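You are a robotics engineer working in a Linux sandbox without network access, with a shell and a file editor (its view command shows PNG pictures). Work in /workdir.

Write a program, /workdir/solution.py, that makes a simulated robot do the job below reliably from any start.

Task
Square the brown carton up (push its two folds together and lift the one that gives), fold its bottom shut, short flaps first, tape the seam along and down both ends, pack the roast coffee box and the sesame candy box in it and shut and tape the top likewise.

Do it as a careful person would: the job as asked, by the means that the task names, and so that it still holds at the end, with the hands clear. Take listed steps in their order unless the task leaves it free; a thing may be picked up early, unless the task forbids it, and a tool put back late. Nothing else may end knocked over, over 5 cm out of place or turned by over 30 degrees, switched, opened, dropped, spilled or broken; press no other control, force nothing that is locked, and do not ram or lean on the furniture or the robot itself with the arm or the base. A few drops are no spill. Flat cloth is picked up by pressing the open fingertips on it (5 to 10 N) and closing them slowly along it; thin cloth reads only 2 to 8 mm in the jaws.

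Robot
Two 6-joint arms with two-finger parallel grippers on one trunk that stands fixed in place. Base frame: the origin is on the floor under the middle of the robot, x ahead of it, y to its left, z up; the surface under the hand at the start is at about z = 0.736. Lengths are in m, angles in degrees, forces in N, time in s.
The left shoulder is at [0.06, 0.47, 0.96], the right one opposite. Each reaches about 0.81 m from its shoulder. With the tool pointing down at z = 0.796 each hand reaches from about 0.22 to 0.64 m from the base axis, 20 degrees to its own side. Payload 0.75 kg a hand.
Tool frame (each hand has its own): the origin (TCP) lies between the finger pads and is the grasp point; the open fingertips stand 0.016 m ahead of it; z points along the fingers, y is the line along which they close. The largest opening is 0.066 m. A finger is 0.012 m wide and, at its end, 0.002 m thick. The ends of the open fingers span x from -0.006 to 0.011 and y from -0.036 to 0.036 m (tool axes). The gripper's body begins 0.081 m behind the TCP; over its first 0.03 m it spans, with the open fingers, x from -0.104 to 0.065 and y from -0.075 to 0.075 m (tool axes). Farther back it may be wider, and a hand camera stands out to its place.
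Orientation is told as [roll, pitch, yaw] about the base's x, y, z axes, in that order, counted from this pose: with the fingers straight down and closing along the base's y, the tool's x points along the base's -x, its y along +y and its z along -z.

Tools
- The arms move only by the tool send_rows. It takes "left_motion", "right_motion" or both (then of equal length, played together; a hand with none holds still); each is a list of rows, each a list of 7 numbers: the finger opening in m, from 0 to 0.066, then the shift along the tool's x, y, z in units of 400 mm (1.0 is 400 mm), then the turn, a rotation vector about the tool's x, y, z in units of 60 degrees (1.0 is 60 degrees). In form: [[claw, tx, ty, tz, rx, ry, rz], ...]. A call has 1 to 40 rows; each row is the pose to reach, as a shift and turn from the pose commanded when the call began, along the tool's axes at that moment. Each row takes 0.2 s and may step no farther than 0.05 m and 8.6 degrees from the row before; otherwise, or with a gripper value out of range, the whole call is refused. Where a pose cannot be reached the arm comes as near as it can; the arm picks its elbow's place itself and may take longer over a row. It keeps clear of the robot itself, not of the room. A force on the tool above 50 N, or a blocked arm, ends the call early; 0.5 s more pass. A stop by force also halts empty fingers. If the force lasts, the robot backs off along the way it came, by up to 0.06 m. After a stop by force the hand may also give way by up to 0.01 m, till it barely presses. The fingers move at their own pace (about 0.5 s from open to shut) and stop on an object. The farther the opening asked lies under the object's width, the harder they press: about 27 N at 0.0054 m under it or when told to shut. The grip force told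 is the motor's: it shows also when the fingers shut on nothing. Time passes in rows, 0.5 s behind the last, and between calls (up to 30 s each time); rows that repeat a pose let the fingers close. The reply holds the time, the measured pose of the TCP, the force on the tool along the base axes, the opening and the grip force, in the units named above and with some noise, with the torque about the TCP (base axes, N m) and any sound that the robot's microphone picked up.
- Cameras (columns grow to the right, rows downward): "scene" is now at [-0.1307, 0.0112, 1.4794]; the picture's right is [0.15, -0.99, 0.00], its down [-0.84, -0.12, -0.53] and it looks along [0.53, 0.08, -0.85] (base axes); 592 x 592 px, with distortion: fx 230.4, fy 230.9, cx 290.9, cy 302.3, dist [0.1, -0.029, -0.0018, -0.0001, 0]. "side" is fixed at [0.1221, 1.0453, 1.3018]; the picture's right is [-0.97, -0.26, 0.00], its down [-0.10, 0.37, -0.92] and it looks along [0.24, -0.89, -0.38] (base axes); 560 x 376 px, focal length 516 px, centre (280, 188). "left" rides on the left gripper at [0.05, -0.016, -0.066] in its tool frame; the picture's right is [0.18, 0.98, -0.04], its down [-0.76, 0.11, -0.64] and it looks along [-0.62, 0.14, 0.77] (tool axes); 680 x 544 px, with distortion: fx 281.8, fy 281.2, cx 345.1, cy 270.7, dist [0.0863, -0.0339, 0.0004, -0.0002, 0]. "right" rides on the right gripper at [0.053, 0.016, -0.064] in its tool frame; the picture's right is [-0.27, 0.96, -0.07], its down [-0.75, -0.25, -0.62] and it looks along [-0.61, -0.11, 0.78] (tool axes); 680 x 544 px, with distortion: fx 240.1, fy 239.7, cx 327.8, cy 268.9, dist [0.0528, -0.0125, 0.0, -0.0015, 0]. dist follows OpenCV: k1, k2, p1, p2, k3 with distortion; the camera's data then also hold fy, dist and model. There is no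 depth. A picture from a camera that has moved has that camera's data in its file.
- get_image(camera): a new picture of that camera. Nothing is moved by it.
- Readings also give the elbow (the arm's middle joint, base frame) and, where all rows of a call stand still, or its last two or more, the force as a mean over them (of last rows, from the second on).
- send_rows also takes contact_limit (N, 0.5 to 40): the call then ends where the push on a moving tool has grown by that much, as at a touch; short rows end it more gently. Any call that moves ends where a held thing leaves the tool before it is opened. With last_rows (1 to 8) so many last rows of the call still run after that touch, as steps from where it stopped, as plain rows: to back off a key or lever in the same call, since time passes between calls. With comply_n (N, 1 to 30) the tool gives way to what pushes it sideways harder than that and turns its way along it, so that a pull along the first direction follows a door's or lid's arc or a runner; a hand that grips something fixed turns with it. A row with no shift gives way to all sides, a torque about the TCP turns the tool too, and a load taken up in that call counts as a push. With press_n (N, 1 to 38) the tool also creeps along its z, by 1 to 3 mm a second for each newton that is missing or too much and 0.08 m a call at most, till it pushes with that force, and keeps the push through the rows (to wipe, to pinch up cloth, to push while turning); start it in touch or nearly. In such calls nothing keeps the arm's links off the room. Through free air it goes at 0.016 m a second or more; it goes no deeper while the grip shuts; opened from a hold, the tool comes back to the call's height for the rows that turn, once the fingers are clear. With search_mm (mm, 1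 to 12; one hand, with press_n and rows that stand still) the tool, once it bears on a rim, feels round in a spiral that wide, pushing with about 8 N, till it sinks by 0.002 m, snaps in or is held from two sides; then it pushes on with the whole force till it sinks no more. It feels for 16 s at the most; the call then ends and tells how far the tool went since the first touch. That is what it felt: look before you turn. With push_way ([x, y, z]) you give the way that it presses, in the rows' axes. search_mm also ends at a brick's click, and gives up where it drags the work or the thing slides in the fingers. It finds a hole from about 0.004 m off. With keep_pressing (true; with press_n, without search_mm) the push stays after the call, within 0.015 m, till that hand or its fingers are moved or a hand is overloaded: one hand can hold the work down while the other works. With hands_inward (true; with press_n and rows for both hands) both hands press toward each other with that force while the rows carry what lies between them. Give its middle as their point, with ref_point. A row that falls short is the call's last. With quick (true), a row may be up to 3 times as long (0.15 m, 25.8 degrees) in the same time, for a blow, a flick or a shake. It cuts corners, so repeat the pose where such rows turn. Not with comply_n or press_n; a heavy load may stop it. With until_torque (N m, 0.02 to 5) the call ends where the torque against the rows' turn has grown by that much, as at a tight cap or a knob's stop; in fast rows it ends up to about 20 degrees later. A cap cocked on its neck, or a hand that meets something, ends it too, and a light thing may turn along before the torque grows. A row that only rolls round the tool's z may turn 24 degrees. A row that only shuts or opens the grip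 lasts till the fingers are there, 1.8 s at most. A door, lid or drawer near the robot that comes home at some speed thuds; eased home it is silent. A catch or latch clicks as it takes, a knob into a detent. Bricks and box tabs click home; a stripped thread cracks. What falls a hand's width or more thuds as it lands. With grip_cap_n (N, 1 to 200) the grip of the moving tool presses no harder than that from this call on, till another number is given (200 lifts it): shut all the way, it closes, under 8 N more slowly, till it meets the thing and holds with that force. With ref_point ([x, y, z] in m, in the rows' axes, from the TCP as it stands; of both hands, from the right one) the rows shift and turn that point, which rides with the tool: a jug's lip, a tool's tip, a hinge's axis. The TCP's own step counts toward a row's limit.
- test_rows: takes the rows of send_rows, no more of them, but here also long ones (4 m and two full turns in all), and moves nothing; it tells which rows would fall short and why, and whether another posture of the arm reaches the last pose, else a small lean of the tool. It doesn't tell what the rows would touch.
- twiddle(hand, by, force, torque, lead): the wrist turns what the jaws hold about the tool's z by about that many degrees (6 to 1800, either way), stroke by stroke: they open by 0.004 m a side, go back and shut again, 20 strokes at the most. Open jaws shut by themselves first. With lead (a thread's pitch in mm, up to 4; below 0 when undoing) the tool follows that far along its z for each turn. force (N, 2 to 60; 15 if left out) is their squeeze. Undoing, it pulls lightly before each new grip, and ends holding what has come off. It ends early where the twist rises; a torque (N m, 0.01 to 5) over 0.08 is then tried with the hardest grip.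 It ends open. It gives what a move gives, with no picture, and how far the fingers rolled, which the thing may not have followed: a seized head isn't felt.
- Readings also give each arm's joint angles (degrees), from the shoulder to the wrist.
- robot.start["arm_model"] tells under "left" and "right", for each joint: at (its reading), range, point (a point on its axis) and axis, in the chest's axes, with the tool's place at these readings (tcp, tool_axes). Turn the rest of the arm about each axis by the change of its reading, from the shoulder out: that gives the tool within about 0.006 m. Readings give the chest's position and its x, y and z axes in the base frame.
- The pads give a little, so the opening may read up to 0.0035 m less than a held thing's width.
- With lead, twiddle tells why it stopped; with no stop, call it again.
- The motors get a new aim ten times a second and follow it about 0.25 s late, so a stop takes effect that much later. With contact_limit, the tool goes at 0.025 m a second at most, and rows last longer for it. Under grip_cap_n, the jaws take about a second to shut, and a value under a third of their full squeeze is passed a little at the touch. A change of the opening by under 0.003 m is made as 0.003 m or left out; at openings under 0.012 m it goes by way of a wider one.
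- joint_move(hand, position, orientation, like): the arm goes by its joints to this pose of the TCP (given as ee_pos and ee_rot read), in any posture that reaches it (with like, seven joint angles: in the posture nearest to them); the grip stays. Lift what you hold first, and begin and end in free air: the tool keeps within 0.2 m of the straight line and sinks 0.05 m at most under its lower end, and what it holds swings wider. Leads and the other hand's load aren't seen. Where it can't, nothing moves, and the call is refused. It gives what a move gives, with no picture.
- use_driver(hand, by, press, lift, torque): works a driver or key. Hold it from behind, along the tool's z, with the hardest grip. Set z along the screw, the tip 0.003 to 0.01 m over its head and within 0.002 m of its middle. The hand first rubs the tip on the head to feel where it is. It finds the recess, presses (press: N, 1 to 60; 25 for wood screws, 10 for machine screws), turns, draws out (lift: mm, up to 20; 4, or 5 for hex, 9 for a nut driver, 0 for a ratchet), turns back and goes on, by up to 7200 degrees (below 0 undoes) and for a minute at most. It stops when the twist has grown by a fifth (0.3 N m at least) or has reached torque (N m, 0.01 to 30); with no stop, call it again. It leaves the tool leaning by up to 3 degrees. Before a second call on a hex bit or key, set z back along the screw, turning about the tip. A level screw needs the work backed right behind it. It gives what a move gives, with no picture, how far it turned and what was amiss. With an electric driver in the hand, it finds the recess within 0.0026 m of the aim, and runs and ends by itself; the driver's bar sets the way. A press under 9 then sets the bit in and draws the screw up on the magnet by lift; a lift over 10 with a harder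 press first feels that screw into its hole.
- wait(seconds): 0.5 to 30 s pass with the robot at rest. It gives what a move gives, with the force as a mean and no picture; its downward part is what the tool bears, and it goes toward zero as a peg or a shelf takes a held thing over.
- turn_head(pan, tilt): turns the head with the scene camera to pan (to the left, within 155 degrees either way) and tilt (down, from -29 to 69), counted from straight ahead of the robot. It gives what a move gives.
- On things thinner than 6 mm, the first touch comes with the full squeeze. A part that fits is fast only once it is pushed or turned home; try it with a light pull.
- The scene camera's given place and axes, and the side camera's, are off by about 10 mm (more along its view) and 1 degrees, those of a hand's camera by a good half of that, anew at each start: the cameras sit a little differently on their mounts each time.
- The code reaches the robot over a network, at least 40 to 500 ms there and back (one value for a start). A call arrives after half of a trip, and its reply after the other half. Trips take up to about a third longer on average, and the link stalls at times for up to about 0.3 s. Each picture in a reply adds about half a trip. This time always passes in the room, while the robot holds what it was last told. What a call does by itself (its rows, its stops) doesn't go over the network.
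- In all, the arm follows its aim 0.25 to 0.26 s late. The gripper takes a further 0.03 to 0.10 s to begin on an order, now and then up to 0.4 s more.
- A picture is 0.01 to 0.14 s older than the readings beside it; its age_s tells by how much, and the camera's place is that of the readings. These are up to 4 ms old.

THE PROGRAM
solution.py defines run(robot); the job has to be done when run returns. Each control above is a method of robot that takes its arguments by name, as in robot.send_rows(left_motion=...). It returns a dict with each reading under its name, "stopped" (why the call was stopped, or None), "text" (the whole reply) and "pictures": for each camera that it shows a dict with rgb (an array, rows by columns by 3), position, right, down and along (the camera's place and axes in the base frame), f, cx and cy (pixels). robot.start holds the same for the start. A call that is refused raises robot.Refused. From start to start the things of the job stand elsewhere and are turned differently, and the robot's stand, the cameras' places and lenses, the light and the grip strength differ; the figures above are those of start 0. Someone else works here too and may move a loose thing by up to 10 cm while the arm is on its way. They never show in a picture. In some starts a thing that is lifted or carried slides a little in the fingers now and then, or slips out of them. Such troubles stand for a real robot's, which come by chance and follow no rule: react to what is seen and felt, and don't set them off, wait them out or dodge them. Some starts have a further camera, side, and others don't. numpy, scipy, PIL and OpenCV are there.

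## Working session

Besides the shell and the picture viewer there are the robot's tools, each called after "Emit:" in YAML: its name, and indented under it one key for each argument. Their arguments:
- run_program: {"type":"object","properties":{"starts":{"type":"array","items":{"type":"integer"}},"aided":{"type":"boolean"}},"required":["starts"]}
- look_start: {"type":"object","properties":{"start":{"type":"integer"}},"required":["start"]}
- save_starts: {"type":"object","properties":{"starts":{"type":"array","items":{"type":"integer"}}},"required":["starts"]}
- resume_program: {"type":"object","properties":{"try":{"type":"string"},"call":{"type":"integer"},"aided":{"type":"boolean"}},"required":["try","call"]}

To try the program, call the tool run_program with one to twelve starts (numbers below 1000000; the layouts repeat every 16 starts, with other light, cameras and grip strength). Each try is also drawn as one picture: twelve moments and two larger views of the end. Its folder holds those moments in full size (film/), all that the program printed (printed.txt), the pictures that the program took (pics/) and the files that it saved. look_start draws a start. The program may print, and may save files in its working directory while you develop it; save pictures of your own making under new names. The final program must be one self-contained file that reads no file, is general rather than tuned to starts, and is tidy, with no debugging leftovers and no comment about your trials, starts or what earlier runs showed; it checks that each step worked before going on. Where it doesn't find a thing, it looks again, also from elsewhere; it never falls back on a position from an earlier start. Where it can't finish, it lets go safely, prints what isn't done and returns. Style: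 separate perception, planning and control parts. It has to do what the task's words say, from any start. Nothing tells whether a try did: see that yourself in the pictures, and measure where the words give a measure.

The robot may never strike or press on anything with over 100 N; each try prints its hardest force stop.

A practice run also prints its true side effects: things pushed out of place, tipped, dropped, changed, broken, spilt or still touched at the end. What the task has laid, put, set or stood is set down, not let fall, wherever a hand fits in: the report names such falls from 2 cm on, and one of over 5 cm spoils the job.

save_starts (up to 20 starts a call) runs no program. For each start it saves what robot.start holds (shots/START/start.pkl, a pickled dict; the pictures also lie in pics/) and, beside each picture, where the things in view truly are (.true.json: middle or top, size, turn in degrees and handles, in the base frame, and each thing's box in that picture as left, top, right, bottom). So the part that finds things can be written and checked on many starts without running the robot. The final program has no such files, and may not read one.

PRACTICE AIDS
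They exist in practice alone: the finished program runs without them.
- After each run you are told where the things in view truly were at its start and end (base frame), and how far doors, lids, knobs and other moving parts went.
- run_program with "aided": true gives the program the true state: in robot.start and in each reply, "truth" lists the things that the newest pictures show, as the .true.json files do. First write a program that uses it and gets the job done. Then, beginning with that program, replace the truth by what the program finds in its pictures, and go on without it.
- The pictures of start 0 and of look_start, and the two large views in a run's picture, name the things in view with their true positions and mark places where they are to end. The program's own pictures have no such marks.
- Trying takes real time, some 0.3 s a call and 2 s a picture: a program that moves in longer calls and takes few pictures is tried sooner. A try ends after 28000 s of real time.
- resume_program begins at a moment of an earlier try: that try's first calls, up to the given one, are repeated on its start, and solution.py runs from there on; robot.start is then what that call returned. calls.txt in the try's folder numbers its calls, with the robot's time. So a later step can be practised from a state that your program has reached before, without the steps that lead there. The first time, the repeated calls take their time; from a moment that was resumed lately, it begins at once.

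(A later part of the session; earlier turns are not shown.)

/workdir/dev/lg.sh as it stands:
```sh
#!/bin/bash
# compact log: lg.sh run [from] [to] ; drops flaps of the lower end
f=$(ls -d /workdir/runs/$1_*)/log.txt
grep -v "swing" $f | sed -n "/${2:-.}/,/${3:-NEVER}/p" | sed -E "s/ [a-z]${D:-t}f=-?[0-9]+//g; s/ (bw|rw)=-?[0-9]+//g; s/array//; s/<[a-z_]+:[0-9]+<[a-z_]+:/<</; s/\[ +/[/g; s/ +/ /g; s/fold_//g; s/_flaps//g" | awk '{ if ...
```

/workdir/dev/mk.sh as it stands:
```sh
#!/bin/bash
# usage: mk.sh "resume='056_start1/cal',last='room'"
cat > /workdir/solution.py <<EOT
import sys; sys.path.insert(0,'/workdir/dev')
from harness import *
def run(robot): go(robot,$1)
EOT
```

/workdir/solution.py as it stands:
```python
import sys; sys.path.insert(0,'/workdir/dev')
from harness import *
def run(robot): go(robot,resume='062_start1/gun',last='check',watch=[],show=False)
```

```bash
cd /workdir && sed -n 294,310p src/h_job.py; cat src/f_poses.py src/g_control.py
```

```text
        rig.move(right.to(shift(*0.04 * outward + 0.01 * Z) @ right.aim, shift(*0.13 * outward + 0.1 * Z) @ right.aim), speed=0.08)
        self.park(right)
        rig.move(left.to(*way), speed=0.08)
        guess = Carton(raised(last, 0.03) @ inverse(Carton(np.eye(4), 66).end_wall(-1)), 66)
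        hanging = self.see_carton(guess, HANGING_SPREAD, resting=False)
        goal = replace(goal, corner=hanging.corner)
        down = goal.middle @ inverse(hanging.middle) @ left.pose
        rig.move(left.to(raised(down, 0.02)), speed=0.06)
        rig.move(left.to(down), speed=0.03)
        rig.move(left.to(grip=0.035), hold=2)
        rig.move(left.to(raised(down, 0.06)))
        self.see_carton(goal, STANDING_SPREAD)

    def pinch(self, *arms):
        for arm in arms:
            arm.ease()
        self.rig.move(*(arm.to(grip=0) for arm in arms), hold=2)


# ----------------------------------------------------------------------------
# Planning: where the hands go. On the standing carton x points to its far end, y to its left
# ----------------------------------------------------------------------------

TIP = 0.016
WORK_HEADING = -25.0
TAIL = 0.046
GUN_GRIP = frame(GUN_HOLD, (sin(42), 0, -cos(42)), x=X)
PACKING_GRIPS = [(-0.022, 15, 0)]
SHIFTING_GRIPS = list(product((0, -0.025, 0.025), (0, 15, 30, 45, 55), (0, -8, 8)))


def raised(matrix, height):
    return shift(z=height) @ matrix


def backed(tool, distance):
    return tool @ shift(z=-distance)


def fingertips(position, z, x):
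    return frame(position, z, x=x) @ shift(-0.0025, 0, -TIP)


def flat_middle(base):
    return base @ shift(WIDTH / 2)


def pressing(base, outward, radius):
    """Open fingertips on the flat carton, so far out from its middle; the hand leans outward."""
    point = flat_middle(base)[:3, 3] + radius * outward
    height = flat_top(apply(inverse(base), point)[0]) + 0.001
    return fingertips(point + height * Z, -sin(19) * outward - cos(19) * Z, outward)


def at_left_fold(base, out=0.0, height=0.003, lean=38):
    return base @ fingertips((-LENGTH / 2 - 0.0016 - out, 0, height), (sin(lean), 0, -cos(lean)), -Y)


def at_right_fold(base, corner, out=0.0, lean=38):
    along, height = LENGTH / 2 + WIDTH * cos(corner) + 0.0016 + out, 0.0028 + (WIDTH + 0.0025) * sin(corner)
    return base @ fingertips((along, 0, height), (-sin(lean), 0, -cos(lean)), -Y)


def pinching(carton, end, lean, along=0.01, height=0.103):
    """The hold on an upright short flap: end is -1 for the near one, and the hand leans toward the left wall."""
    return carton.end_wall(end) @ frame((0, along, height), (0, -sin(lean), -cos(lean)), x=-Y)


def leaning(rim, point, far, left, x=-Y):
    """Fingertips at a point over the carton, the hand leaning so far toward its far end and its left side."""
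    return rim @ fingertips(point, (-sin(far) / cos(far), -sin(left) / cos(left), -1), x)


def on_flap(angle, radius, off):
    """How far inward and upward of its hinge a point off a flap's outer face lies."""
    return radius * sin(angle) - off * cos(angle), radius * cos(angle) + off * sin(angle)


def on_near_flap(rim, angle, radius):
    """The left hand's far fingertip on the near flap; its other one ends up outside the wall."""
    inward, up = on_flap(angle, radius, 0.003)
    return leaning(rim, (inward - 0.112, 0.018, up - CARD), -26, 8) @ shift(y=0.027)


def on_far_flap(rim, angle, radius):
    inward, up = on_flap(angle, radius, 0.003)
    return leaning(rim, (0.112 - inward, -0.005, up - CARD), min(26, angle / 2 + 5), -18) @ shift(y=OPEN / 2)


def on_short_flaps(rim):
    """The open right hand holds the near flap down with one fingertip and the far one with the other finger's side."""
    return leaning(rim, (-0.048, -0.016, -0.008), 24, -14) @ shift(y=-OPEN / 2)


def by_corner(rim, angle, lag=0, gap=CARD):
    """The left hand's hold on the left flap's near corner; opened, it can roll back on its outer fingertip."""
    face = rim @ shift(y=SIDE - CARD / 2) @ turn_x(angle) @ shift(-0.1, CARD / 2, 0.057)
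    return face @ turn_x(-lag) @ frame((0, -gap / 2, 0.01), (sin(50), 0, -cos(50)), x=-X)


def by_edge(rim, side, angle):
    """The hold on the free edge of a long flap for the hand on that side."""
    hinge = rim @ shift(-side * 0.04, side * (SIDE - CARD / 2)) @ turn_x(side * angle)
    return hinge @ frame((0, 0, 0.06), (side * sin(16), 0, -cos(16)), x=-X)


def on_right_flap(rim, angle, radius=0.058):
    inward, up = on_flap(angle, radius, 0.003)
    return leaning(rim, (0.005, inward - 0.077, up), 8, -np.clip(90 - angle, 38, 72), x=-X)


def on_left_flap(rim, height):
    return leaning(rim, (-0.078, 0.026, height + 0.005), -30, 15, x=-X)


def astride_seam(rim, height):
    return leaning(rim, (-0.06, 0, height + 0.005), -35, 0, x=-X)


def beside_seam(rim, height):
    return leaning(rim, (-0.02, 0.06, height), -30, 38, x=-X)


def rolling(rim, along, height, tilt):
    """The gun's pose with its roller at a point over the seam; its handle tilts toward the near end."""
    return rim @ frame((along, 0, height), -Y, x=sin(tilt) * X - cos(tilt) * Z) @ shift(*-ROLLER)


def clamping(foot, side, turn, height, out=0.0):
    """Fingertips on the long walls: the left pair turns the carton about the right ones."""
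    if side < 0:
        return foot @ frame((0, -SIDE - out, height - 0.003), Y, x=-Z) @ turn_y(28) @ shift(0.003, 0, -TIP)
    return foot @ shift(z=height) @ turn_y(turn) @ frame((0, SIDE + out, 0), -Y, x=-X) @ shift(-0.001, 0, -TIP)


def box_grip(size, along, tilt, lean):
    """The tool's pose on a box, across its width; it tilts toward the box's x axis."""
    return shift(along, 0, size[2] - 0.008) @ turn_x(lean) @ frame((0, 0, 0), (-sin(tilt), 0, -cos(tilt)), x=X)


def low_spheres(model, side, base):
    """The room that an arm takes up near the bench while it opens a flat carton."""
    q = model.nearest(at_left_fold(base, 0.03, lean=44) if side > 0 else at_right_fold(base, 2, 0.015), PARKED)
    return arm_spheres(model.links(q), 0.0)


class Places:
    """Where the carton is worked on: within easy reach of both hands, well on the bench and clear of the gun."""

    def __init__(self, room, right_model, gun):
        def grazing(base):
            spheres = low_spheres(right_model, -1, base)
            return max(0, (spheres[:, 3] + 0.015 - cuboid_distances(spheres[:, :3], gun_bulk(gun))).max())

        x = next((x for x in (0.385, 0.395, 0.405) if Plan.at(room.inside, (x, -0.04))[0] > 0.085), 0.41)
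        self.opening = min((placed((max(0.40, x + 0.005), y, room.bench, -100)) for y in (0.04, 0.055, 0.07, 0.085)), key=grazing)
        self.squaring, self.sealing, self.packing = (placed((x, y, room.bench, WORK_HEADING)) for y in (-0.02, -0.06, 0.06))


def parking_places(room, left_model, places, box, others):
    """Poses for a box, beside the work places and pointing at the left shoulder; the roomiest come first."""
    busy, scored = low_spheres(left_model, 1, places.opening), []
    carton = Carton(raised(places.packing, HALF_SHUT), lower=90).shape()
    for x, y in np.mgrid[0.29:0.62:0.015, 0.27:0.56:0.015].reshape(2, -1).T:
        base = placed((x, y, room.bench, atan2(left_model.shoulder[1] - y, left_model.shoulder[0] - x)))
        solids = replace(box, base=base).shape()
        rim = apply(base, [(along, across, 0.02) for along in (-0.065, 0, 0.065) for across in (-0.03, 0.03)])
        gaps = [Plan.at(room.inside, rim).min() + 0.015, Plan.at(room.clear, rim).min() - 0.04,
                (cuboid_distances(busy[:, :3], solids) - busy[:, 3]).min(),
                cuboid_distances(rim, others).min() - 0.03, cuboid_distances(rim, carton).min() - 0.06]
        scored.append((min(*gaps, 0.035) - 0.01 * x, base))
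    return [base for score, base in sorted(scored, key=lambda item: -item[0]) if score > 0]


def relay_places(room, left_model, box, others):
    """Poses for a box, between the arms, at which the left hand can take it."""
    for x, y, turn in product(np.arange(0.32, 0.52, 0.04), np.arange(0.16, -0.05, -0.04), (0, -30, 30, -60, 60, 90)):
        base = placed((x, y, room.bench, turn + atan2(left_model.shoulder[1] - y, left_model.shoulder[0] - x)))
        rim = apply(base, [(along, across, 0.005) for along in (-0.065, 0, 0.065) for across in (-0.03, 0.03)])
        if min(Plan.at(room.inside, rim).min(), Plan.at(room.clear, rim).min(), cuboid_distances(rim, others).min()) > 0.015:
            if box_grasps(left_model, replace(box, base=base), lambda spheres: room.clearances(spheres, others), PACKING_GRIPS):
                yield from (base, base @ turn_z(180))


def box_grasps(model, box, clearances, grips):
    """Ways to take a box, as (merit, the box with its x axis toward the hand's tilt, grip); the best come first."""
    grasps = []
    for turn, (along, tilt, lean) in product((0, 180), grips):
        turned, grip = replace(box, base=box.base @ turn_z(turn)), box_grip(box.size, along, tilt, lean)
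        tool = turned.base @ grip
        path = best_path(model, [backed(tool, 0.09), tool, raised(tool, 0.04)], PARKED)
        if path and min(q[2] for q in path) > 22:
            gap = min(clearances(arm_spheres(model.links(q), OPEN)).min() for q in path)
            merit = 600 * min(gap, 0.012) - 0.1 * abs(tilt - 15) - abs(lean) - 100 * abs(along) - 0.03 * abs(path[-1][5])
            if gap > -0.008:
                grasps.append((merit, turned, grip))
    return sorted(grasps, key=lambda grasp: -grasp[0])


# ----------------------------------------------------------------------------
# Control: the soft joints are led ahead by what their load and friction take
# ----------------------------------------------------------------------------

@dataclass
class Move:
    arm: "Arm"
    poses: list
    grip: float
    push: np.ndarray


@dataclass
class Cargo:
    """What a hand carries, in its tool frame: its bulk, its upper side, its weight, and where it presses."""

    spheres: np.ndarray
    top: tuple = (0, 0, 0)
    weight: float = 0.0
    middle: tuple = (0, 0, 0)
    nose: tuple = (0, 0, 0)


class Arm:
    """What an arm reads, where it is meant to be, and what it has been told so as to get there."""

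    GIVE = np.array([0.9, 0.3, 0.3, 1.1, 0.5, 4.0])
    SAG = np.array([0.75, 0.165, 0.2, 0.8, 0.35, 2.5])
    FRICTION = np.array([0.25, 0.06, 0.28, 0.15, 0.1, 0.37])
    LOAD_FRICTION = np.array([0.1, 0.107, 0.11, 0.15, 0.05, 0.0])
    NOTHING = Cargo(np.zeros((0, 4)))

    def __init__(self, name, start):
        self.name = name
        self.told = self.model = Kinematics(name, start)
        self.cargo, self.way = self.NOTHING, np.zeros(6)
        self.read(start)
        self.grip = min(self.gap, OPEN)
        self.stay(start)

    def read(self, reply):
        self.q = np.delete(reply[self.name + "_joint angles"], 2)
        self.gap = reply[self.name + "_finger_gap"]

    def stay(self, reply):
        """Takes the measured pose for the commanded one, as the robot does after a stop."""
        self.aim_q = self.order_q = self.q
        self.sent = read_pose(reply[self.name + "_ee_pos"], reply[self.name + "_ee_rot"])
        self.push, self.bias = np.zeros(3), np.zeros(6)

    @property
    def pose(self):
        return self.model.tool(self.q)

    @property
    def aim(self):
        return self.model.tool(self.aim_q)

    @property
    def lag(self):
        return (self.aim - self.pose)[:3, 3]

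    def spheres(self, q):
        links = self.model.links(q)
        carried = np.c_[apply(links[4], self.cargo.spheres[:, :3]), self.cargo.spheres[:, 3]]
        return np.r_[arm_spheres(links, self.grip), carried]

    def to(self, *poses, grip=None, push=None):
        """A move through these poses; the opening and the force to push with stay unless given."""
        return Move(self, list(poses) or [self.aim], self.grip if grip is None else grip,
                    self.push if push is None else push * np.ones(3))

    def lead(self, q, push):
        """Sets the joint angles to order so that the arm comes to rest at q, pushing."""
        jacobian = self.told.jacobian(q)
        self.way = np.clip(self.way + (q - self.aim_q + self.SAG * ((push - self.push) @ jacobian[:3])) / 0.15, -1, 1)
        axes, weight = self.told.tool(q)[:3, :3], -self.cargo.weight * Z
        wrench = np.r_[weight - push, np.cross(axes @ self.cargo.middle, weight) - np.cross(axes @ self.cargo.nose, push)]
        load = self.told.weight_torques(q) + wrench @ jacobian
        self.aim_q, self.push = q, push
        self.order_q = q - self.SAG * load + (self.FRICTION + self.LOAD_FRICTION * abs(load)) * self.way + self.bias

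    def force_of(self, bias):
        return np.linalg.lstsq(self.told.jacobian(self.q)[:3].T, bias / self.GIVE, rcond=None)[0]

    def insist(self, most):
        """Leads further by what the joints fell short, up to so many newtons."""
        bias = self.bias + 0.8 * (self.aim_q - self.q)
        self.bias = bias * min(1, most / (norm(self.force_of(bias)) + 1e-9))

    def ease(self, keep_force=False):
        self.push = self.push + keep_force * self.force_of(self.bias)
        self.bias = np.zeros(6)


class Rig:
    """Both arms and the cameras."""

    MOST_ROWS = 40

    def __init__(self, robot):
        self.robot = robot
        self.left, self.right = self.arms = [Arm(name, robot.start) for name in HANDS]
        self.heard = ""

    def other(self, arm):
        return self.right if arm is self.left else self.left

    def call(self, name, **arguments):
        reply = getattr(self.robot, name)(**arguments)
        self.heard += " " + str(reply.get("heard") or "")
        if "left_ee_pos" in reply:
            for arm in self.arms:
                arm.read(reply)
        if reply.get("stopped"):
            for arm in self.arms:
                arm.stay(reply)
            raise Stopped(reply["stopped"])
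        return reply

    def listen(self):
        """What has been heard since the last time of asking."""
        heard, self.heard = self.heard, ""
        return heard

    def picture(self, camera):
        return self.call("get_image", camera=camera)["pictures"][camera]

    def wait(self, seconds):
        self.call("wait", seconds=seconds)

    def anchor(self, arm):
        """Gives the arm its present pose as an absolute aim, so that later rows count from a known one."""
        arm.bias = np.zeros(6)
        arm.lead(arm.q, np.zeros(3))
        arm.sent = arm.told.tool(arm.order_q)
        with suppress(self.robot.Refused):
            self.call("joint_move", hand=arm.name, position=arm.sent[:3, 3].tolist(),
                      orientation=told_angles(arm.sent).tolist(), like=np.insert(arm.order_q, 2, 0).tolist())

    def send(self, orders, **options):
        """Sends each arm its list of (pose, opening)."""
        motions = {}
        for arm, rows in orders.items():
            steps = [(inverse(arm.sent) @ tool, grip) for tool, grip in rows]
            motions[arm.name + "_motion"] = [
                np.r_[grip, step[:3, 3] / 0.4, rotation_between(np.eye(4), step) / 60].tolist() for step, grip in steps]
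        before = {arm: arm.sent for arm in orders}
        try:
            for arm, rows in orders.items():
                arm.sent, arm.grip = rows[-1]
            reply = self.call("send_rows", **motions, **options)
        except self.robot.Refused as refusal:
            for arm in orders:
                arm.sent, arm.aim_q, arm.order_q = before[arm], arm.q, arm.q
            raise Stopped(str(refusal)) from refusal
        if "out of reach" in reply["text"]:
            for arm in orders:
                self.anchor(arm)
            raise Stopped("a pose was out of reach")

    def play(self, tracks, **options):
        """Leads each arm through its list of (joint angles, opening, push), all of one length."""
        orders = {arm: [] for arm in tracks}
        for points in zip(*tracks.values()):
            starts = [arm.order_q for arm in tracks]
            for arm, (q, _, push) in zip(tracks, points):
                arm.lead(q, push)
            count = max(rows_between(arm.told, start, arm.order_q) for arm, start in zip(tracks, starts))
            for arm, start, (_, grip, _) in zip(tracks, starts, points):
                orders[arm] += [(arm.told.tool(q), grip) for q in np.linspace(start, arm.order_q, count + 1)[1:]]
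        for first in range(0, max(map(len, orders.values())), self.MOST_ROWS):
            self.send({arm: rows[first:first + self.MOST_ROWS] for arm, rows in orders.items()}, **options)

    def move(self, *moves, speed=0.1, turn=25, hold=0, **options):
        """Takes the hands together along straight lines; hold adds rows at the end, for the fingers."""
        legs = max(len(move.poses) for move in moves)
        ways = [padded([move.arm.aim] + move.poses, legs + 1) for move in moves]
        counts = [max(steps_between(way[leg], way[leg + 1], speed * ROW_TIME, turn * ROW_TIME) for way in ways)
                  for leg in range(legs)]
        ramp = max(1, *(int(norm(move.push - move.arm.push) / 3) for move in moves))
        tracks = {}
        for move, way in zip(moves, ways):
            arm = move.arm
            path = follow(arm.model, arm.aim_q, way, counts)
            if path is None:
                raise Failure(f"the {arm.name} hand cannot reach {way[-1][:3, 3].round(2)}")
            tracks[arm] = [(q, move.grip, arm.push + (move.push - arm.push) * min(1, row / ramp))
                           for row, q in enumerate(padded(path, max(len(path), ramp) + hold), 1)]
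        self.play(tracks, **options)

    def steer(self, *moves, most=8, again=0, speed=0.05):
        """Like move, but makes up after each pose for what the hands were pushed aside."""
        legs = max(len(move.poses) for move in moves) + again
        for leg in range(legs):
            self.move(*(replace(move, poses=[padded(move.poses, legs)[leg]]) for move in moves), speed=speed)
            for move in moves:
                move.arm.insist(most)

    def swing(self, arm, path, grip=None):
        """Takes one arm through a list of joint angles, with a pause at each so that it cuts no corner."""
        self.play({arm: [(q, arm.grip if grip is None else grip, np.zeros(3)) for q in np.repeat(path, 2, axis=0)]})


class Sight:
    """Takes pictures and turns them into views, with the cameras where the calibration puts them."""

    def __init__(self, rig):
        self.rig, self.scene_camera = rig, None
        self.whites = {name: [] for name in ("scene", *HANDS)}

    def shot(self, arm=None):
        name = arm.name if arm else "scene"
        picture = self.rig.picture(name)
        camera, q = told_camera(picture), None
        if arm:
            q = arm.told.nearest(camera @ inverse(arm.told.mount), arm.q)
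            q = arm.q if q is None else q
            camera = arm.model.camera(q)
        elif self.scene_camera is not None:
            camera = self.scene_camera
        whites = self.whites[name]
        view = View(picture, camera, np.median(whites, axis=0) if len(whites) > 2 else None)
        whites.append(view.white)
        view.hide(np.vstack([arm_spheres(each.model.links(each.q), each.gap) for each in self.rig.arms]))
        return name, q, view

    def look(self, *arms):
        """Views from the head and from these hands."""
        self.rig.wait(0.5)
        return [self.shot(arm)[2] for arm in (None, *arms)]
```

```bash
cd /workdir && cat dev/harness.py
```

```text
"""dev harness: runs Job steps with logging, pickles state at step boundaries"""
from lib import *
import lib,os,re,traceback
K=int(re.search(r'start(\d+)',os.getcwd()).group(1)) if 'start' in os.getcwd() else 0
G=dict(n=0,A=None,truth={},t=0,seen=0,reply=None); LOG=None
def log(*a,show=False):
    s=' '.join(str(x) for x in a); LOG.write(s+'\n'); LOG.flush()
    if show: print(s)
def where():
    return '<'.join(f'{f.name}:{f.lineno}' for f in [f for f in traceback.extract_stack() if '_job' in f.filename and f.name not in('<lambda>','attempt')][::-1][:3])
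class Proxy:
    def __init__(s,robot): s.r=robot; s.start=robot.start; s.Refused=robot.Refused
    def __getattr__(s,name):
        def f(**k):
            try: r=getattr(s.r,name)(**k)
            except s.r.Refused as e: G['n']+=REFUSED_COUNTS; log('REFUSED',name,where(),e,show=True); raise
            G['n']+=1; G['t']=r.get('time_s',G['t'])
            if name=='get_image':
                if k['camera']=='scene': G['truth']={}
                G['truth'].update({t['name']:t for t in r.get('truth') or []})
            else: G['reply']=r
            if r.get('stopped') or 'out of reach' in r['text']: log('STOP',G['n'],where(),r['text'][:260].replace('\n',' '),show=True)
            if r.get('heard'): log('  heard',G['n'],r['heard'])
            return r
        return f
REFUSED_COUNTS=0
def mine(p): return apply(G['A'],p) if G['A'] is not None else np.array(p)
def align(base):
    T=G['truth']; t=T.get('brown carton')
    if not t: return
    c=np.array(t['centre'])-0.002*Z; yaw=t['yaw']; w=T.get('brown carton back wall')
    if w: d=np.array(w['pivot'])-c; yaw=atan2(d[1],d[0])
    G['A']=base@inverse(placed((*c,yaw))); log('align',(base[:3,3]-c)*1e3,round(heading(G['A']),2))
def mm(v): return np.round(np.asarray(v)*1e3).astype(int)
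def angles(): return ' '.join(''.join(w[0] for w in n.split()[2:])+f"={t['now']:.0f}" for n,t in sorted(G['truth'].items()) if 'now' in t)
def compare(J,kind,r,a):
    T=G['truth']; dy=heading(G['A']) if G['A'] is not None else 0
    if kind=='see_flat':
        t=T.get('brown carton'); return [flat_shape(r)],f'{r[:3,3]} {heading(r):.1f}'+(f" err {mm(r[:3,3]+.002*Z-mine(t['centre']))} {wrap(heading(r)-t['yaw']-dy):.1f}" if t else '')
    if kind=='see_box':
        t=T.get(r.name); return [r.shape()],f'{r.name[:6]} {r.base[:3,3]} {heading(r.base):.0f}'+(f" err {mm(r.base[:3,3]+r.size[2]/2*Z-mine(t['centre']))} {wrap(heading(r.base)-t['yaw']-dy,180):.1f} size {mm(r.size-t['size'])}" if t else '')
    if kind in('see_gun','see_held_gun'):
        if kind=='see_held_gun': r=J.right.pose@inverse(J.gun_grip)
        t=T.get('red tape gun'); s=f'{r[:3,3]} {heading(r):.0f}' if kind=='see_gun' else f'in hand {mm((J.gun_grip-GUN_GRIP)[:3,3])} {rotation_between(GUN_GRIP,J.gun_grip).round(1)}'
        return [gun_shape(r)],s+(f" err {mm(apply(r,(0,0,.029))-mine(t['centre']))} handle {mm(apply(r,(-.094,-.017,.029))-mine(t['handles'][0]))}" if t else '')
    S=r.shape(); C=np.array([s.mean(0) for s in S]); E=[]
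    for n,t in T.items():
        if n.startswith('brown') and 'centre' in t and (n.endswith('wall') or n=='brown carton'): d=C[::3]-mine(t['centre']); E.append(str(mm(d[norm(d).argmin()])))
    return [S],f'{r.middle[:3,3]} h{heading(r.middle):.1f} tilt{acos(abs(r.middle[2,2])):.0f} c{r.corner:.0f} {np.round(r.upper).astype(int)} err {"".join(E)} | {angles()}'
def hook():
    look=Sight.look
    def look2(s,*a): G['views']=v=look(s,*a); return v
    Sight.look=look2
    def wrap_see(cls,kind):
        f=getattr(cls,kind)
        def g(J,*a,**k):
            LAST.clear(); t0=time.process_time(); r=None
            try: r=f(J,*a,**k); shapes,s=compare(J,kind,r,a); return r
            except Failure as e:
                shapes,s=compare(J,kind,a[0],a) if kind=='see_carton' else ([],''); s=f'FAILED ({e}) guess '+s; raise
            finally:
                if 's' in locals():
                    log(f"{G['n']} {kind} [{where()}] {s} sup {[round(x.support,2) for x in LAST]} {time.process_time()-t0:.1f}s",show=SHOW)
                    sheet([draw(v,shapes,3 if i==0 else 1,60) for i,v in enumerate(G['views'])],len(G['views']),520,460,f"v{G['n']:03d}_{kind[4:]}.png")
                    pickle.dump(dict(views=[slim(v) for v in G['views']],things=J.things(dict(see_box=a and a[0],see_gun='gun',see_held_gun='gun').get(kind,'carton')),args=[x for x in a if not isinstance(x,Arm)],k=k,bench=J.room.bench,truth=G['truth'],A=G['A'],result=r,tools=[x.pose for x in J.rig.arms]),open(f"v{G['n']:03d}_{kind[4:]}.pkl",'wb'))
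        setattr(cls,kind,g)
    for kind in('see_flat','see_carton','see_box','see_gun','see_held_gun'): wrap_see(Job if kind in Job.__dict__ else Workshop,kind)
    play=Rig.play
    def play2(R,tracks,**o):
        try: play(R,tracks,**o)
        finally:
            r=G['reply']; log(f"  {G['n']} {G['t']:.0f}s [{where()}]",' | '.join(f"{a.name[0]} {mm(a.pose[:3,3])} lag{mm(a.lag)} F{np.round(r[a.name+'_ft_force']).astype(int)} g{a.gap*1e3:.1f}" for a in tracks))
        if any(w in where() for w in WATCH): R.picture('scene'); t=G['truth'].get('brown carton'); log('     ',t and (mm(mine(t['centre'])),t['yaw'],t['tilt']),angles())
    Rig.play=play2
    init=View.__init__
    def init2(v,p,c,w=None): v.src=(p,w); init(v,p,c,w)
    View.__init__=init2
def slim(v): return (v.src,v.camera,np.packbits(v.hidden))
def fat(s):
    v=View(s[0][0],s[1],s[0][1]); v.hidden=np.unpackbits(s[2])[:v.hidden.size].reshape(v.hidden.shape); return v
SHOW=False; WATCH=[]
def go(robot,resume=None,last=None,watch=(),show=False,extra=None):
    global LOG,SHOW
    LOG=open('log.txt','w'); SHOW=show; WATCH[:]=watch; hook(); P=Proxy(robot); done=None
    if resume:
        J,g,done=pickle.load(open(f'/workdir/runs/{resume}.pkl','rb')); G.update(g); J.rig.robot=P
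        log('resumed dq',[np.abs(np.delete(robot.start[a.name+'_joint angles'],2)-a.q).max() for a in J.rig.arms] if 'left_ee_pos' in robot.start else '',show=True)
    else:
        J=Job(P); G['truth']={t['name']:t for t in robot.start.get('truth') or []}
    steps=J.steps(); names=[n for n,_ in steps]
    for n,f in steps[names.index(done)+1 if done else 0:] if last!=done or not done else []:
        log('==',n)
        try: f()
        except Exception as e:
            log('FAIL',n,repr(e),G['n'],traceback.format_exc() if not isinstance(e,Failure) else [f.lineno for f in traceback.extract_tb(e.__traceback__) if '_job' in f.filename],show=True); return
        if G['A'] is None: align(J.flat)
        J.rig.wait(0.5); J.rig.robot=None; pickle.dump((J,{k:G[k] for k in('n','A','t')},n),open(f'{n}.pkl','wb')); J.rig.robot=P
        log(f"done {n}: call {G['n']} t={G['t']:.0f}",show=True)
        if n==last: break
    if extra: extra(J)
```

```bash
cd /workdir && dev/mk.sh "resume='057_start1/cal',watch=['tape','turn_over'],show=False" && cat solution.py
```

```text
import sys; sys.path.insert(0,'/workdir/dev')
from harness import *
def run(robot): go(robot,resume='057_start1/cal',watch=['tape','turn_over'],show=False)
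```

Emit:
resume_program:
  try: "057_start1"
  call: 58
  aided: true

```text
start 1: the program ran to its end; ended at 361 s after 167 calls; force stops 0; side effects: gift carton left is still touched; gift carton left bottom is still touched; gift carton right bottom is still touched; picture: runs/065_start1/film.png
truly, at the start (base frame, m): brown carton middle [0.355, -0.009, 0.745], turned -109.0 degrees; roast coffee box middle [0.574, 0.076, 0.774], turned 138.0 degrees; brown carton inside top [0.313, 0.005, 0.821], turned -109.0 degrees; sesame candy box middle [0.395, 0.201, 0.764], turned 95.0 degrees; brown carton back wall middle [0.307, -0.152, 0.754], turned to 178.0 degrees (shut 90.0, open 0.0); brown carton back top flap middle [0.392, -0.18, 0.754], turned to 0.0 degrees (shut 90.0, open 0.0); brown carton back bottom flap middle [0.223, -0.123, 0.754], turned to 0.0 degrees (shut 90.0, open 0.0); brown carton front top flap middle [0.439, -0.038, 0.745], turned to 0.0 degrees (shut 90.0, open 0.0); brown carton left wall middle [0.366, 0.024, 0.751], turned to 2.0 degrees (shut 90.0, open 0.0); brown carton front bottom flap middle [0.271, 0.019, 0.745], turned to 0.0 degrees (shut 90.0, open 0.0); brown carton left top flap middle [0.447, -0.003, 0.751], turned to 0.0 degrees (shut 90.0, open 0.0); brown carton left bottom flap middle [0.286, 0.051, 0.751], turned to 0.0 degrees (shut 90.0, open 0.0); red tape gun middle [0.488, -0.407, 0.772], turned 14.0 degrees
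truly, at the end (base frame, m): brown carton middle [0.35, -0.127, 0.869], turned -27.0 degrees; roast coffee box middle [0.35, 0.375, 0.774], turned 162.0 degrees; brown carton inside top [0.385, -0.059, 0.914], turned -27.0 degrees; sesame candy box middle [0.53, 0.465, 0.764], turned 180.0 degrees; brown carton left bottom flap middle [0.319, -0.026, 0.91], turned to 99.8 degrees (shut 90.0, open 0.0); brown carton left wall middle [0.286, -0.008, 0.869], turned to 89.5 degrees (shut 90.0, open 0.0); brown carton right bottom flap middle [0.452, -0.093, 0.909], turned to 101.0 degrees (shut 90.0, open 0.0); brown carton front bottom flap middle [0.337, -0.152, 0.946], turned to -47.0 degrees (shut 90.0, open 0.0); brown carton back wall middle [0.421, 0.009, 0.869], turned to 90.5 degrees (shut 90.0, open 0.0); brown carton back bottom flap middle [0.424, 0.015, 0.958], turned to -10.9 degrees (shut 90.0, open 0.0); brown carton left top flap middle [0.286, -0.008, 0.784], turned to -0.0 degrees (shut 90.0, open 0.0); brown carton right wall middle [0.485, -0.11, 0.869], turned to 89.5 degrees (shut 90.0, open 0.0); brown carton front top flap middle [0.35, -0.127, 0.781], turned to 0.1 degrees (shut 90.0, open 0.0); brown carton back top flap middle [0.421, 0.009, 0.781], turned to 0.5 degrees (shut 90.0, open 0.0); brown carton right top flap middle [0.485, -0.11, 0.784], turned to 0.0 degrees (shut 90.0, open 0.0); red tape gun middle [0.488, -0.407, 0.772], turned 14.0 degrees
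truly, parts that move: brown carton back wall turns from 90 (shut) to 0 (open) degrees: 178 at the start, 45 to 178 on the way, 90.5 at the end; brown carton back top flap turns from 90 (shut) to 0 (open) degrees: 0 at the start, -0.1 to 0.8 on the way, 0.5 at the end; brown carton back bottom flap turns from 90 (shut) to 0 (open) degrees: 0 at the start, -24.2 to 0 on the way, -10.9 at the end; brown carton front top flap turns from 90 (shut) to 0 (open) degrees: 0 at the start, -0.1 to 0.6 on the way, 0.1 at the end; brown carton left wall turns from 90 (shut) to 0 (open) degrees: 2 at the start, 2 to 135 on the way, 89.5 at the end; brown carton front bottom flap turns from 90 (shut) to 0 (open) degrees: 0 at the start, -83 to 0.6 on the way, -47 at the end; brown carton left top flap turns from 90 (shut) to 0 (open) degrees: 0 at the start, 0 to 0 on the way, -0 at the end; brown carton left bottom flap turns from 90 (shut) to 0 (open) degrees: 0 at the start, -5 to 104.8 on the way, 99.8 at the end
resumed dq [np.float64(0.0), np.float64(0.0)]
done room: call 95 t=153
done open: call 144 t=218
done stand: call 161 t=249
done square: call 178 t=288
done splay0: call 196 t=324
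STOP 225 fold_short_flaps:386 time_s: 360.9 left_ee_pos: [0.3064, 0.0034, 0.9132] left_ee_rot: [-26.1, 7.6, 62.3] left_ft_force: [-0.5, 1.2, 0.7] left_ft_torque: [0.13, -0.08, 0.04] left_finger_gap: 0.0522 left_gripper_force: 1.7 left_joint angles: [66.1, 22.4, 0.0, 92.0, -15.7, 41.5, 139.
FAIL short Stopped('stopped in row 1 (left hand): the held thing left the tool; the commanded pose is now the measured one') 225 [386]
```

```bash
cd /workdir && cat dev/ed.py && cat src/a_geometry.py | sed -n 1,140p && dev/lg.sh 065 "== short" | tail -32
```

```text
import glob
def sub(a,b,n=1):
    fs=[f for f in sorted(glob.glob('/workdir/src/[a-z]_*.py')) if a in open(f).read()]; c=sum(open(f).read().count(a) for f in fs)
    assert c and (n==0 or c==n),(c,a)
    for f in fs: s=open(f).read(); open(f,'w').write(s.replace(a,b))
def func(name,text):
    """replace a whole def/class by name"""
    import re
    hits=[]
    for f in sorted(glob.glob('/workdir/src/[a-z]_*.py')):
        L=open(f).read().split('\n')
        hits+=[(f,i) for i,l in enumerate(L) if re.match(r'\s*(def|class) '+name+r'\b',l) and len(l)-len(l.lstrip())<=4]
    assert len(hits)==1,(name,hits)
    f,i=hits[0]; L=open(f).read().split('\n'); ind=len(L[i])-len(L[i].lstrip()); j=i+1
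    while j<len(L) and (not L[j].strip() or len(L[j])-len(L[j].lstrip())>ind): j+=1
    if text:
        while not L[j-1].strip(): j-=1
    open(f,'w').write('\n'.join(L[:i]+(text.strip('\n').split('\n') if text else [])+L[j:]))
from contextlib import suppress
from copy import copy
from dataclasses import dataclass, replace
from itertools import product, takewhile

import cv2
import numpy as np
from scipy.ndimage import gaussian_filter1d, map_coordinates
from scipy.optimize import least_squares
from scipy.spatial.transform import Rotation

# ----------------------------------------------------------------------------
# Geometry: poses are 4x4 matrices, lengths in metres, angles in degrees
# ----------------------------------------------------------------------------

X, Y, Z = np.eye(3)
HANDS = ("left", "right")
TOOL_DOWN = np.diag([-1.0, 1.0, -1.0])


def sin(angle):
    return np.sin(np.radians(angle))


def cos(angle):
    return np.cos(np.radians(angle))


def atan2(y, x):
    return np.degrees(np.arctan2(y, x))


def acos(value):
    return np.degrees(np.arccos(np.clip(value, -1.0, 1.0)))


def wrap(angle, period=360.0):
    return (angle + period / 2) % period - period / 2


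def norm(vector):
    return np.linalg.norm(vector, axis=-1)


def unit(vector):
    vector = np.asarray(vector, float)
    return vector / np.maximum(norm(vector)[..., None], 1e-12)


def pose(position=(0, 0, 0), axes=np.eye(3)):
    matrix = np.eye(4)
    matrix[:3, :3] = axes
    matrix[:3, 3] = position
    return matrix


def shift(x=0.0, y=0.0, z=0.0):
    return pose((x, y, z))


def turn_x(angle):
    c, s = cos(angle), sin(angle)
    return np.array([[1, 0, 0, 0], [0, c, -s, 0], [0, s, c, 0], [0, 0, 0, 1.0]])


def turn_y(angle):
    c, s = cos(angle), sin(angle)
    return np.array([[c, 0, s, 0], [0, 1, 0, 0], [-s, 0, c, 0], [0, 0, 0, 1.0]])


def turn_z(angle):
    c, s = cos(angle), sin(angle)
    return np.array([[c, -s, 0, 0], [s, c, 0, 0], [0, 0, 1, 0], [0, 0, 0, 1.0]])


def twist(values):
    """The pose of a shift (first three values) and a rotation vector (last three)."""
    return pose(values[:3], cv2.Rodrigues(np.radians(np.asarray(values[3:6], float)))[0])


def inverse(matrix):
    axes = matrix[:3, :3].T
    return pose(-axes @ matrix[:3, 3], axes)


def apply(matrix, points):
    return np.asarray(points, float) @ matrix[:3, :3].T + matrix[:3, 3]


def frame(position, z, x=None, y=None):
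    """The pose with this z axis whose x (or y) axis is nearest to the given one."""
    z = unit(z)
    if x is None:
        x = unit(np.cross(y, z))
    y = unit(np.cross(z, x))
    return pose(position, np.c_[np.cross(y, z), y, z])


def rotation_between(a, b):
    """The rotation vector, in world axes, that turns pose a into pose b."""
    return Rotation.from_matrix(b[:3, :3] @ a[:3, :3].T).as_rotvec(degrees=True)


def blend(a, b, share):
    axes = twist(np.r_[0, 0, 0, rotation_between(a, b) * share])[:3, :3] @ a[:3, :3]
    return pose(a[:3, 3] + share * (b[:3, 3] - a[:3, 3]), axes)


def heading(matrix):
    return atan2(matrix[1, 0], matrix[0, 0])


def read_pose(position, angles):
    return pose(position, Rotation.from_euler("xyz", angles, degrees=True).as_matrix() @ TOOL_DOWN)


def told_angles(matrix):
    return Rotation.from_matrix(matrix[:3, :3] @ TOOL_DOWN).as_euler("xyz", degrees=True)


def told_camera(picture):
    u, _, v = np.linalg.svd(np.c_[picture["right"], picture["down"], picture["along"]])
    return pose(picture["position"], u @ v)


class Failure(Exception):
    """A step of the job could not be done."""


class Stopped(Failure):
    """The robot ended a move early."""


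# ----------------------------------------------------------------------------
# Arm model
# ----------------------------------------------------------------------------

class Kinematics:
    """Six-joint arm with a spherical wrist and a camera, with the link lengths that the robot tells."""


== short
200 see_carton [take:319<short:375] [0.385 -0.058 0.869] h-24.5 tilt0 c87 [-1 3 -47 -8] err [3 0 1][3 -1 1][4 -1 1][3 -1 1] | bbf=-11 fbf=-47 lbf=-0 lw=88 rbf=-1 sup [0.84] 0.4s
 201 331s [take:322<short:375] r [477 -122 1011] lag[1 0 2] F[0 0 2] g45.3
 202 332s [take:322<short:375] r [488 -104 972] lag[0 0 0] F[-1 0 1] g45.3
 203 333s [pinch:310<<375] r [488 -104 972] lag[-1 0 1] F[2 1 3] g2.4
 204 334s [short:376] r [488 -104 971] lag[-1 0 1] F[2 0 8] g2.4
 206 340s [short:379] l [251 27 971] lag[0 1 0] F[1 -1 3] g52.5
 207 341s [short:380] l [266 17 973] lag[4 3 -1] F[-4 7 -1] g52.2
 208 342s [short:380] l [279 10 968] lag[7 3 -4] F[-8 6 3] g51.9
 209 343s [short:380] l [296 5 954] lag[1 2 -2] F[-6 5 4] g52.2
 210 344s [short:380] l [307 5 938] lag[-3 -1 -1] F[-6 4 4] g52.5
 211 345s [short:380] l [310 5 923] lag[-4 -1 1] F[0 -2 6] g52.8
 212 346s [short:380] l [309 7 914] lag[-4 -3 0] F[0 -2 6] g52.8
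 213 346s [short:380] l [309 7 912] lag[-4 -3 2] F[2 1 4] g53.1
 214 348s [short:382] r [487 -104 972] lag[0 -1 0] F[-2 -1 -5] g2.4
 215 349s [short:383] r [489 -103 978] lag[-1 -2 -6] F[3 2 -2] g20.4
 216 350s [short:384] r [467 -102 985] lag[-1 0 0] F[-6 -7 -2] g66.0
 217 351s [short:385] r [454 -98 992] lag[-3 2 -1] F[-7 -5 -2] g66.0 | l [306 6 911] lag[-1 -2 3] F[0 1 4] g52.5
 218 353s [short:385] r [448 -95 990] lag[-8 5 -1] F[-6 -6 -1] g66.0 | l [301 4 911] lag[3 0 3] F[-2 2 3] g51.9
 219 354s [short:385] r [437 -88 987] lag[-6 2 -7] F[5 0 6] g66.0 | l [301 3 911] lag[3 0 3] F[-2 0 2] g52.5
 220 355s [short:385] r [423 -85 969] lag[-1 3 -4] F[10 4 4] g66.0 | l [300 3 911] lag[4 1 3] F[-4 2 2] g52.5
 221 356s [short:385] r [414 -77 943] lag[7 -4 4] F[2 0 7] g66.0 | l [301 3 911] lag[3 1 3] F[-2 2 1] g52.5
 222 356s [short:385] r [414 -76 938] lag[7 -6 2] F[1 0 6] g65.7 | l [303 4 911] lag[2 0 3] F[-3 0 -1] g52.2
 223 358s [short:386] r [398 -72 940] lag[-2 2 -3] F[6 5 2] g66.0 | l [306 5 911] lag[-2 -2 3] F[-1 0 0] g52.2
 224 360s [short:386] r [366 -67 912] lag[2 -2 1] F[6 5 2] g65.7 | l [307 6 913] lag[-2 -2 1] F[0 -1 -2] g52.2
STOP 225 short:386 time_s: 360.9 left_ee_pos: [0.3064, 0.0034, 0.9132] left_ee_rot: [-26.1, 7.6, 62.3] left_ft_force: [-0.5, 1.2, 0.7] left_ft_torque: [0.13, -0.08, 0.04] left_finger_gap: 0.0522 left_gripper_force: 1.7 left_joint angles: [66.1, 22.4, 0.0, 92.0
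 225 361s [short:386] r [366 -68 913] lag[0 0 0] F[-1 -2 0] g66.0 | l [307 5 914] lag[0 0 0] F[0 1 1] g52.2
FAIL short Stopped('stopped in row 1 (left hand): the held thing left the tool; the commanded pose is now the measured one') 225 [386]
```

```bash
cd /workdir && cat src/e_planning.py
```

```text
# ----------------------------------------------------------------------------
# Planning: ways for the arms
# ----------------------------------------------------------------------------

OPEN, ROW_TIME = 0.066, 0.2
PARKED = np.array([-15.0, -15.0, 95.0, 0.0, 90.0, 0.0])


def padded(items, length):
    return items + items[-1:] * (length - len(items))


def steps_between(a, b, stride, turn):
    return max(1, int(np.ceil(max(norm((b - a)[:3, 3]) / stride, norm(rotation_between(a, b)) / turn) - 1e-6)))


def rows_between(model, start, end):
    """Into how many rows a straight line between joint angles has to be cut."""
    count = int(np.abs(end - start).max() / 14) + 1
    while True:
        tools = [model.tool(q) for q in np.linspace(start, end, count + 1)]
        if all(steps_between(a, b, 0.045, 8.2) == 1 for a, b in zip(tools, tools[1:])):
            return count
        count += 1 + count // 8


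def follow(model, q, poses, counts=None):
    """The joint angles, from q on, along straight lines through the poses; None if they are out of reach."""
    path = []
    for leg, (a, b) in enumerate(zip(poses, poses[1:])):
        count = counts[leg] if counts else steps_between(a, b, 0.03, 10)
        for step in range(1, count + 1):
            q = model.solve(blend(a, b, step / count), q)
            if q is None:
                return None
            path.append(q)
    return path


def best_path(model, poses, near):
    """The joint angles through the poses that keep best off the joints' ends; None if there are none."""
    paths = [follow(model, q, poses[:1] + poses) for q in model.postures(poses[0])]
    return max(filter(None, paths), default=None,
               key=lambda path: min(25, *map(model.margin, path)) - 0.03 * np.abs(path[0] - near).max())


def cuboid_distances(points, cuboids):
    """Each point's signed distance from the nearest of some cuboids."""
    vertices = np.array(cuboids)
    edges = vertices[:, [4, 2, 1]] - vertices[:, :1]
    beyond = np.abs(np.einsum("pcj,cij->pci", points[:, None] - vertices.mean(axis=1), unit(edges))) - norm(edges) / 2
    return (norm(beyond.clip(min=0)) + beyond.max(axis=2).clip(max=0)).min(axis=1)


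def filling_spheres(cuboids, tool):
    """Spheres, in the tool's frame, that stand for cuboids."""
    spheres = []
    for vertices in cuboids:
        edges = vertices[[4, 2, 1]] - vertices[0]
        counts = np.ceil(norm(edges) / 0.05).astype(int)
        shares = (np.array(list(np.ndindex(*counts))) + 0.5) / counts
        spheres += [np.r_[point, norm(norm(edges) / counts) / 2.4] for point in apply(inverse(tool), vertices[0] + shares @ edges)]
    return np.array(spheres)


class Room:
    """What stands still: the bench, foreign things on it, the robot's deck and whatever is beside the robot."""

    STEEP, TALL, DEPTH, HALF_WIDTH = 0.1, 0.28, 0.77, 0.82
    DECK = cuboid((-0.3, -0.62, 0.7), (DECK_EDGE, 0.62, DECK_TOP))

    def __init__(self, bench, inside, clear):
        self.bench, self.inside, self.clear = bench, inside, clear

    def clearances(self, spheres, cuboids=(), others=None):
        """How far each sphere is from the room, from the cuboids and from other spheres."""
        points, height = spheres[:, :3], spheres[:, 2] - self.bench
        foreign = Plan.at(self.clear, points[:, :2].clip(Plan.GRID[:, 0, 0], Plan.GRID[:, -2, -2]))
        distances = [height, self.DEPTH - points[:, 0], self.HALF_WIDTH - np.abs(points[:, 1]),
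                     np.maximum(foreign + 0.5 * (height - self.STEEP).clip(min=0), height - self.TALL),
                     cuboid_distances(points, [self.DECK, *cuboids])]
        if others is not None:
            distances.append((norm(points[:, None] - others[:, :3]) - others[:, 3]).min(axis=1))
        return np.min(distances, axis=0) - spheres[:, 3]


class Router:
    """Finds ways between two sets of joint angles; near either end a way may be as tight as that end is."""

    LEVERS = np.array([1, 1, 1, 0.5, 0.5, 0.35])
    LOW, HIGH = np.array([(-60, -60, 15, -172, -100, -172), (110, 65, 165, 172, 120, 172)])
    MARGIN = 0.035

    def __init__(self, spheres_at, clearances, allowed, start, goal):
        self.spheres_at, self.clearances, self.allowed = spheres_at, clearances, allowed
        self.start, self.goal = start, goal
        self.ends = [(spheres[:, :3], clearances(spheres)) for spheres in map(spheres_at, (start, goal))]

    def free(self, q):
        spheres = self.spheres_at(q)
        needed = np.min([gaps + 0.15 * norm(spheres[:, :3] - points) for points, gaps in self.ends], axis=0)
        return self.allowed(q) and np.all(self.clearances(spheres) > np.minimum(needed - 0.004, self.MARGIN))

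    def line(self, a, b):
        return np.linspace(a, b, int(np.abs((b - a) * self.LEVERS).max() / 2.5) + 2)[1:]

    def grow(self, tree, target):
        """Adds a branch that goes from the nearest one as far as it can toward the target."""
        branch = tree[np.argmin(norm((np.array([branch[-1] for branch in tree]) - target) * self.LEVERS))]
        reached = list(takewhile(self.free, self.line(branch[-1], target)))
        if reached:
            branch = branch + reached[-1:]
            tree.append(branch)
        return branch

    def shortened(self, route):
        points = route[:1] + [q for a, b in zip(route, route[1:]) for q in np.linspace(a, b, 4)[1:]]
        short, here = [], 0
        while here < len(points) - 1:
            here = next((there for there in range(len(points) - 1, here + 1, -1)
                         if all(map(self.free, self.line(points[here], points[there])))), here + 1)
            short.append(points[here])
        return short

    def route(self):
        """The joint angles to pass, the goal's last; None if there is no way."""
        if all(map(self.free, self.line(self.start, self.goal))):
            return [self.goal]
        random, trees = np.random.default_rng(0), ([[self.start]], [[self.goal]])
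        for count, scale in enumerate(np.linspace(0.5, 1.5, 2500)):
            between = self.start + random.beta(0.5, 0.5) * (self.goal - self.start)
            target = between + scale * random.normal((0, -18, -8, 0, 0, 0), (15, 12, 15, 20, 20, 20))
            way = -1 if count % 2 else 1
            one, other = trees[::way]
            branch = self.grow(one, target.clip(self.LOW, self.HIGH))
            outward, homeward = (branch, self.grow(other, branch[-1]))[::way]
            if np.allclose(outward[-1], homeward[-1]):
                return self.shortened(outward + homeward[-2::-1])
        return None


def facing(model, eye, target, up):
    """The tool pose that puts the hand's camera at eye, with the target in the clear above the fingers."""
    return frame(eye, target - eye, x=up) @ inverse(frame(model.mount[:3, 3], (-0.3, 0, 1), x=X))


def viewpoints(model, target, distances, is_free, count):
    """Joint angles, chosen at random, from which the hand's camera sees the target."""
    random, found = np.random.default_rng(0), []
    homeward = atan2(*(model.shoulder - target)[1::-1])
    for _ in range(60 * count):
        eye = apply(shift(*target) @ turn_z(random.uniform(0, 360)) @ turn_y(random.uniform(5, 58)), Z * random.uniform(*distances))
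        up = turn_z(homeward + random.uniform(-110, 110))[:3, 0] - 0.3 * Z
        found += [q for q in model.postures(facing(model, eye, target, up))
                  if model.margin(q) > 8 and q[2] > 25 and abs(q[3]) < 115 and abs(q[4]) > 8 and is_free(q)]
        if len(found) >= count:
            break
    return found


def telling_views(model, candidates, target, count):
    """The views that tell most about where the fingertips are when they work at the bench's middle."""
    def slopes(quantity):
        errors = np.diag(Calibration.ARM) / 100
        return np.array([quantity(model.corrected(np.eye(4), e[:6], e[6:])) - quantity(model) for e in errors]) * 100

    def image(camera):
        local = apply(inverse(camera), target + cuboid((-0.12, -0.12, 0), (0.12, 0.12, 0))[::2])
        return (local[:, :2] / local[:, 2:]).ravel() / 0.003

    side = np.sign(model.shoulder[1])
    working = [model.nearest(frame((0.37, 0, 0.85), z, x=-X), PARKED) for z in ((0, -side, -2), (1, -side, -2), (0, -side, 0))]
    tips = slopes(lambda m: np.concatenate([m.tool(q)[:3, 3] for q in working]))
    gains = [(lambda s: s @ s.T)(slopes(lambda m: image(m.camera(q)))) for q in candidates]
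    known, chosen = np.eye(len(Calibration.ARM)), []
    for _ in range(min(count, len(candidates))):
        best = min(set(range(len(gains))) - set(chosen), key=lambda i: np.trace(tips.T @ np.linalg.solve(known + gains[i], tips)))
        known, chosen = known + gains[best], chosen + [best]
    tour = [PARKED]
    while chosen:
        chosen.sort(key=lambda i: np.abs(candidates[i] - tour[-1]).sum())
        tour.append(candidates[chosen.pop(0)])
    return tour[1:]
```

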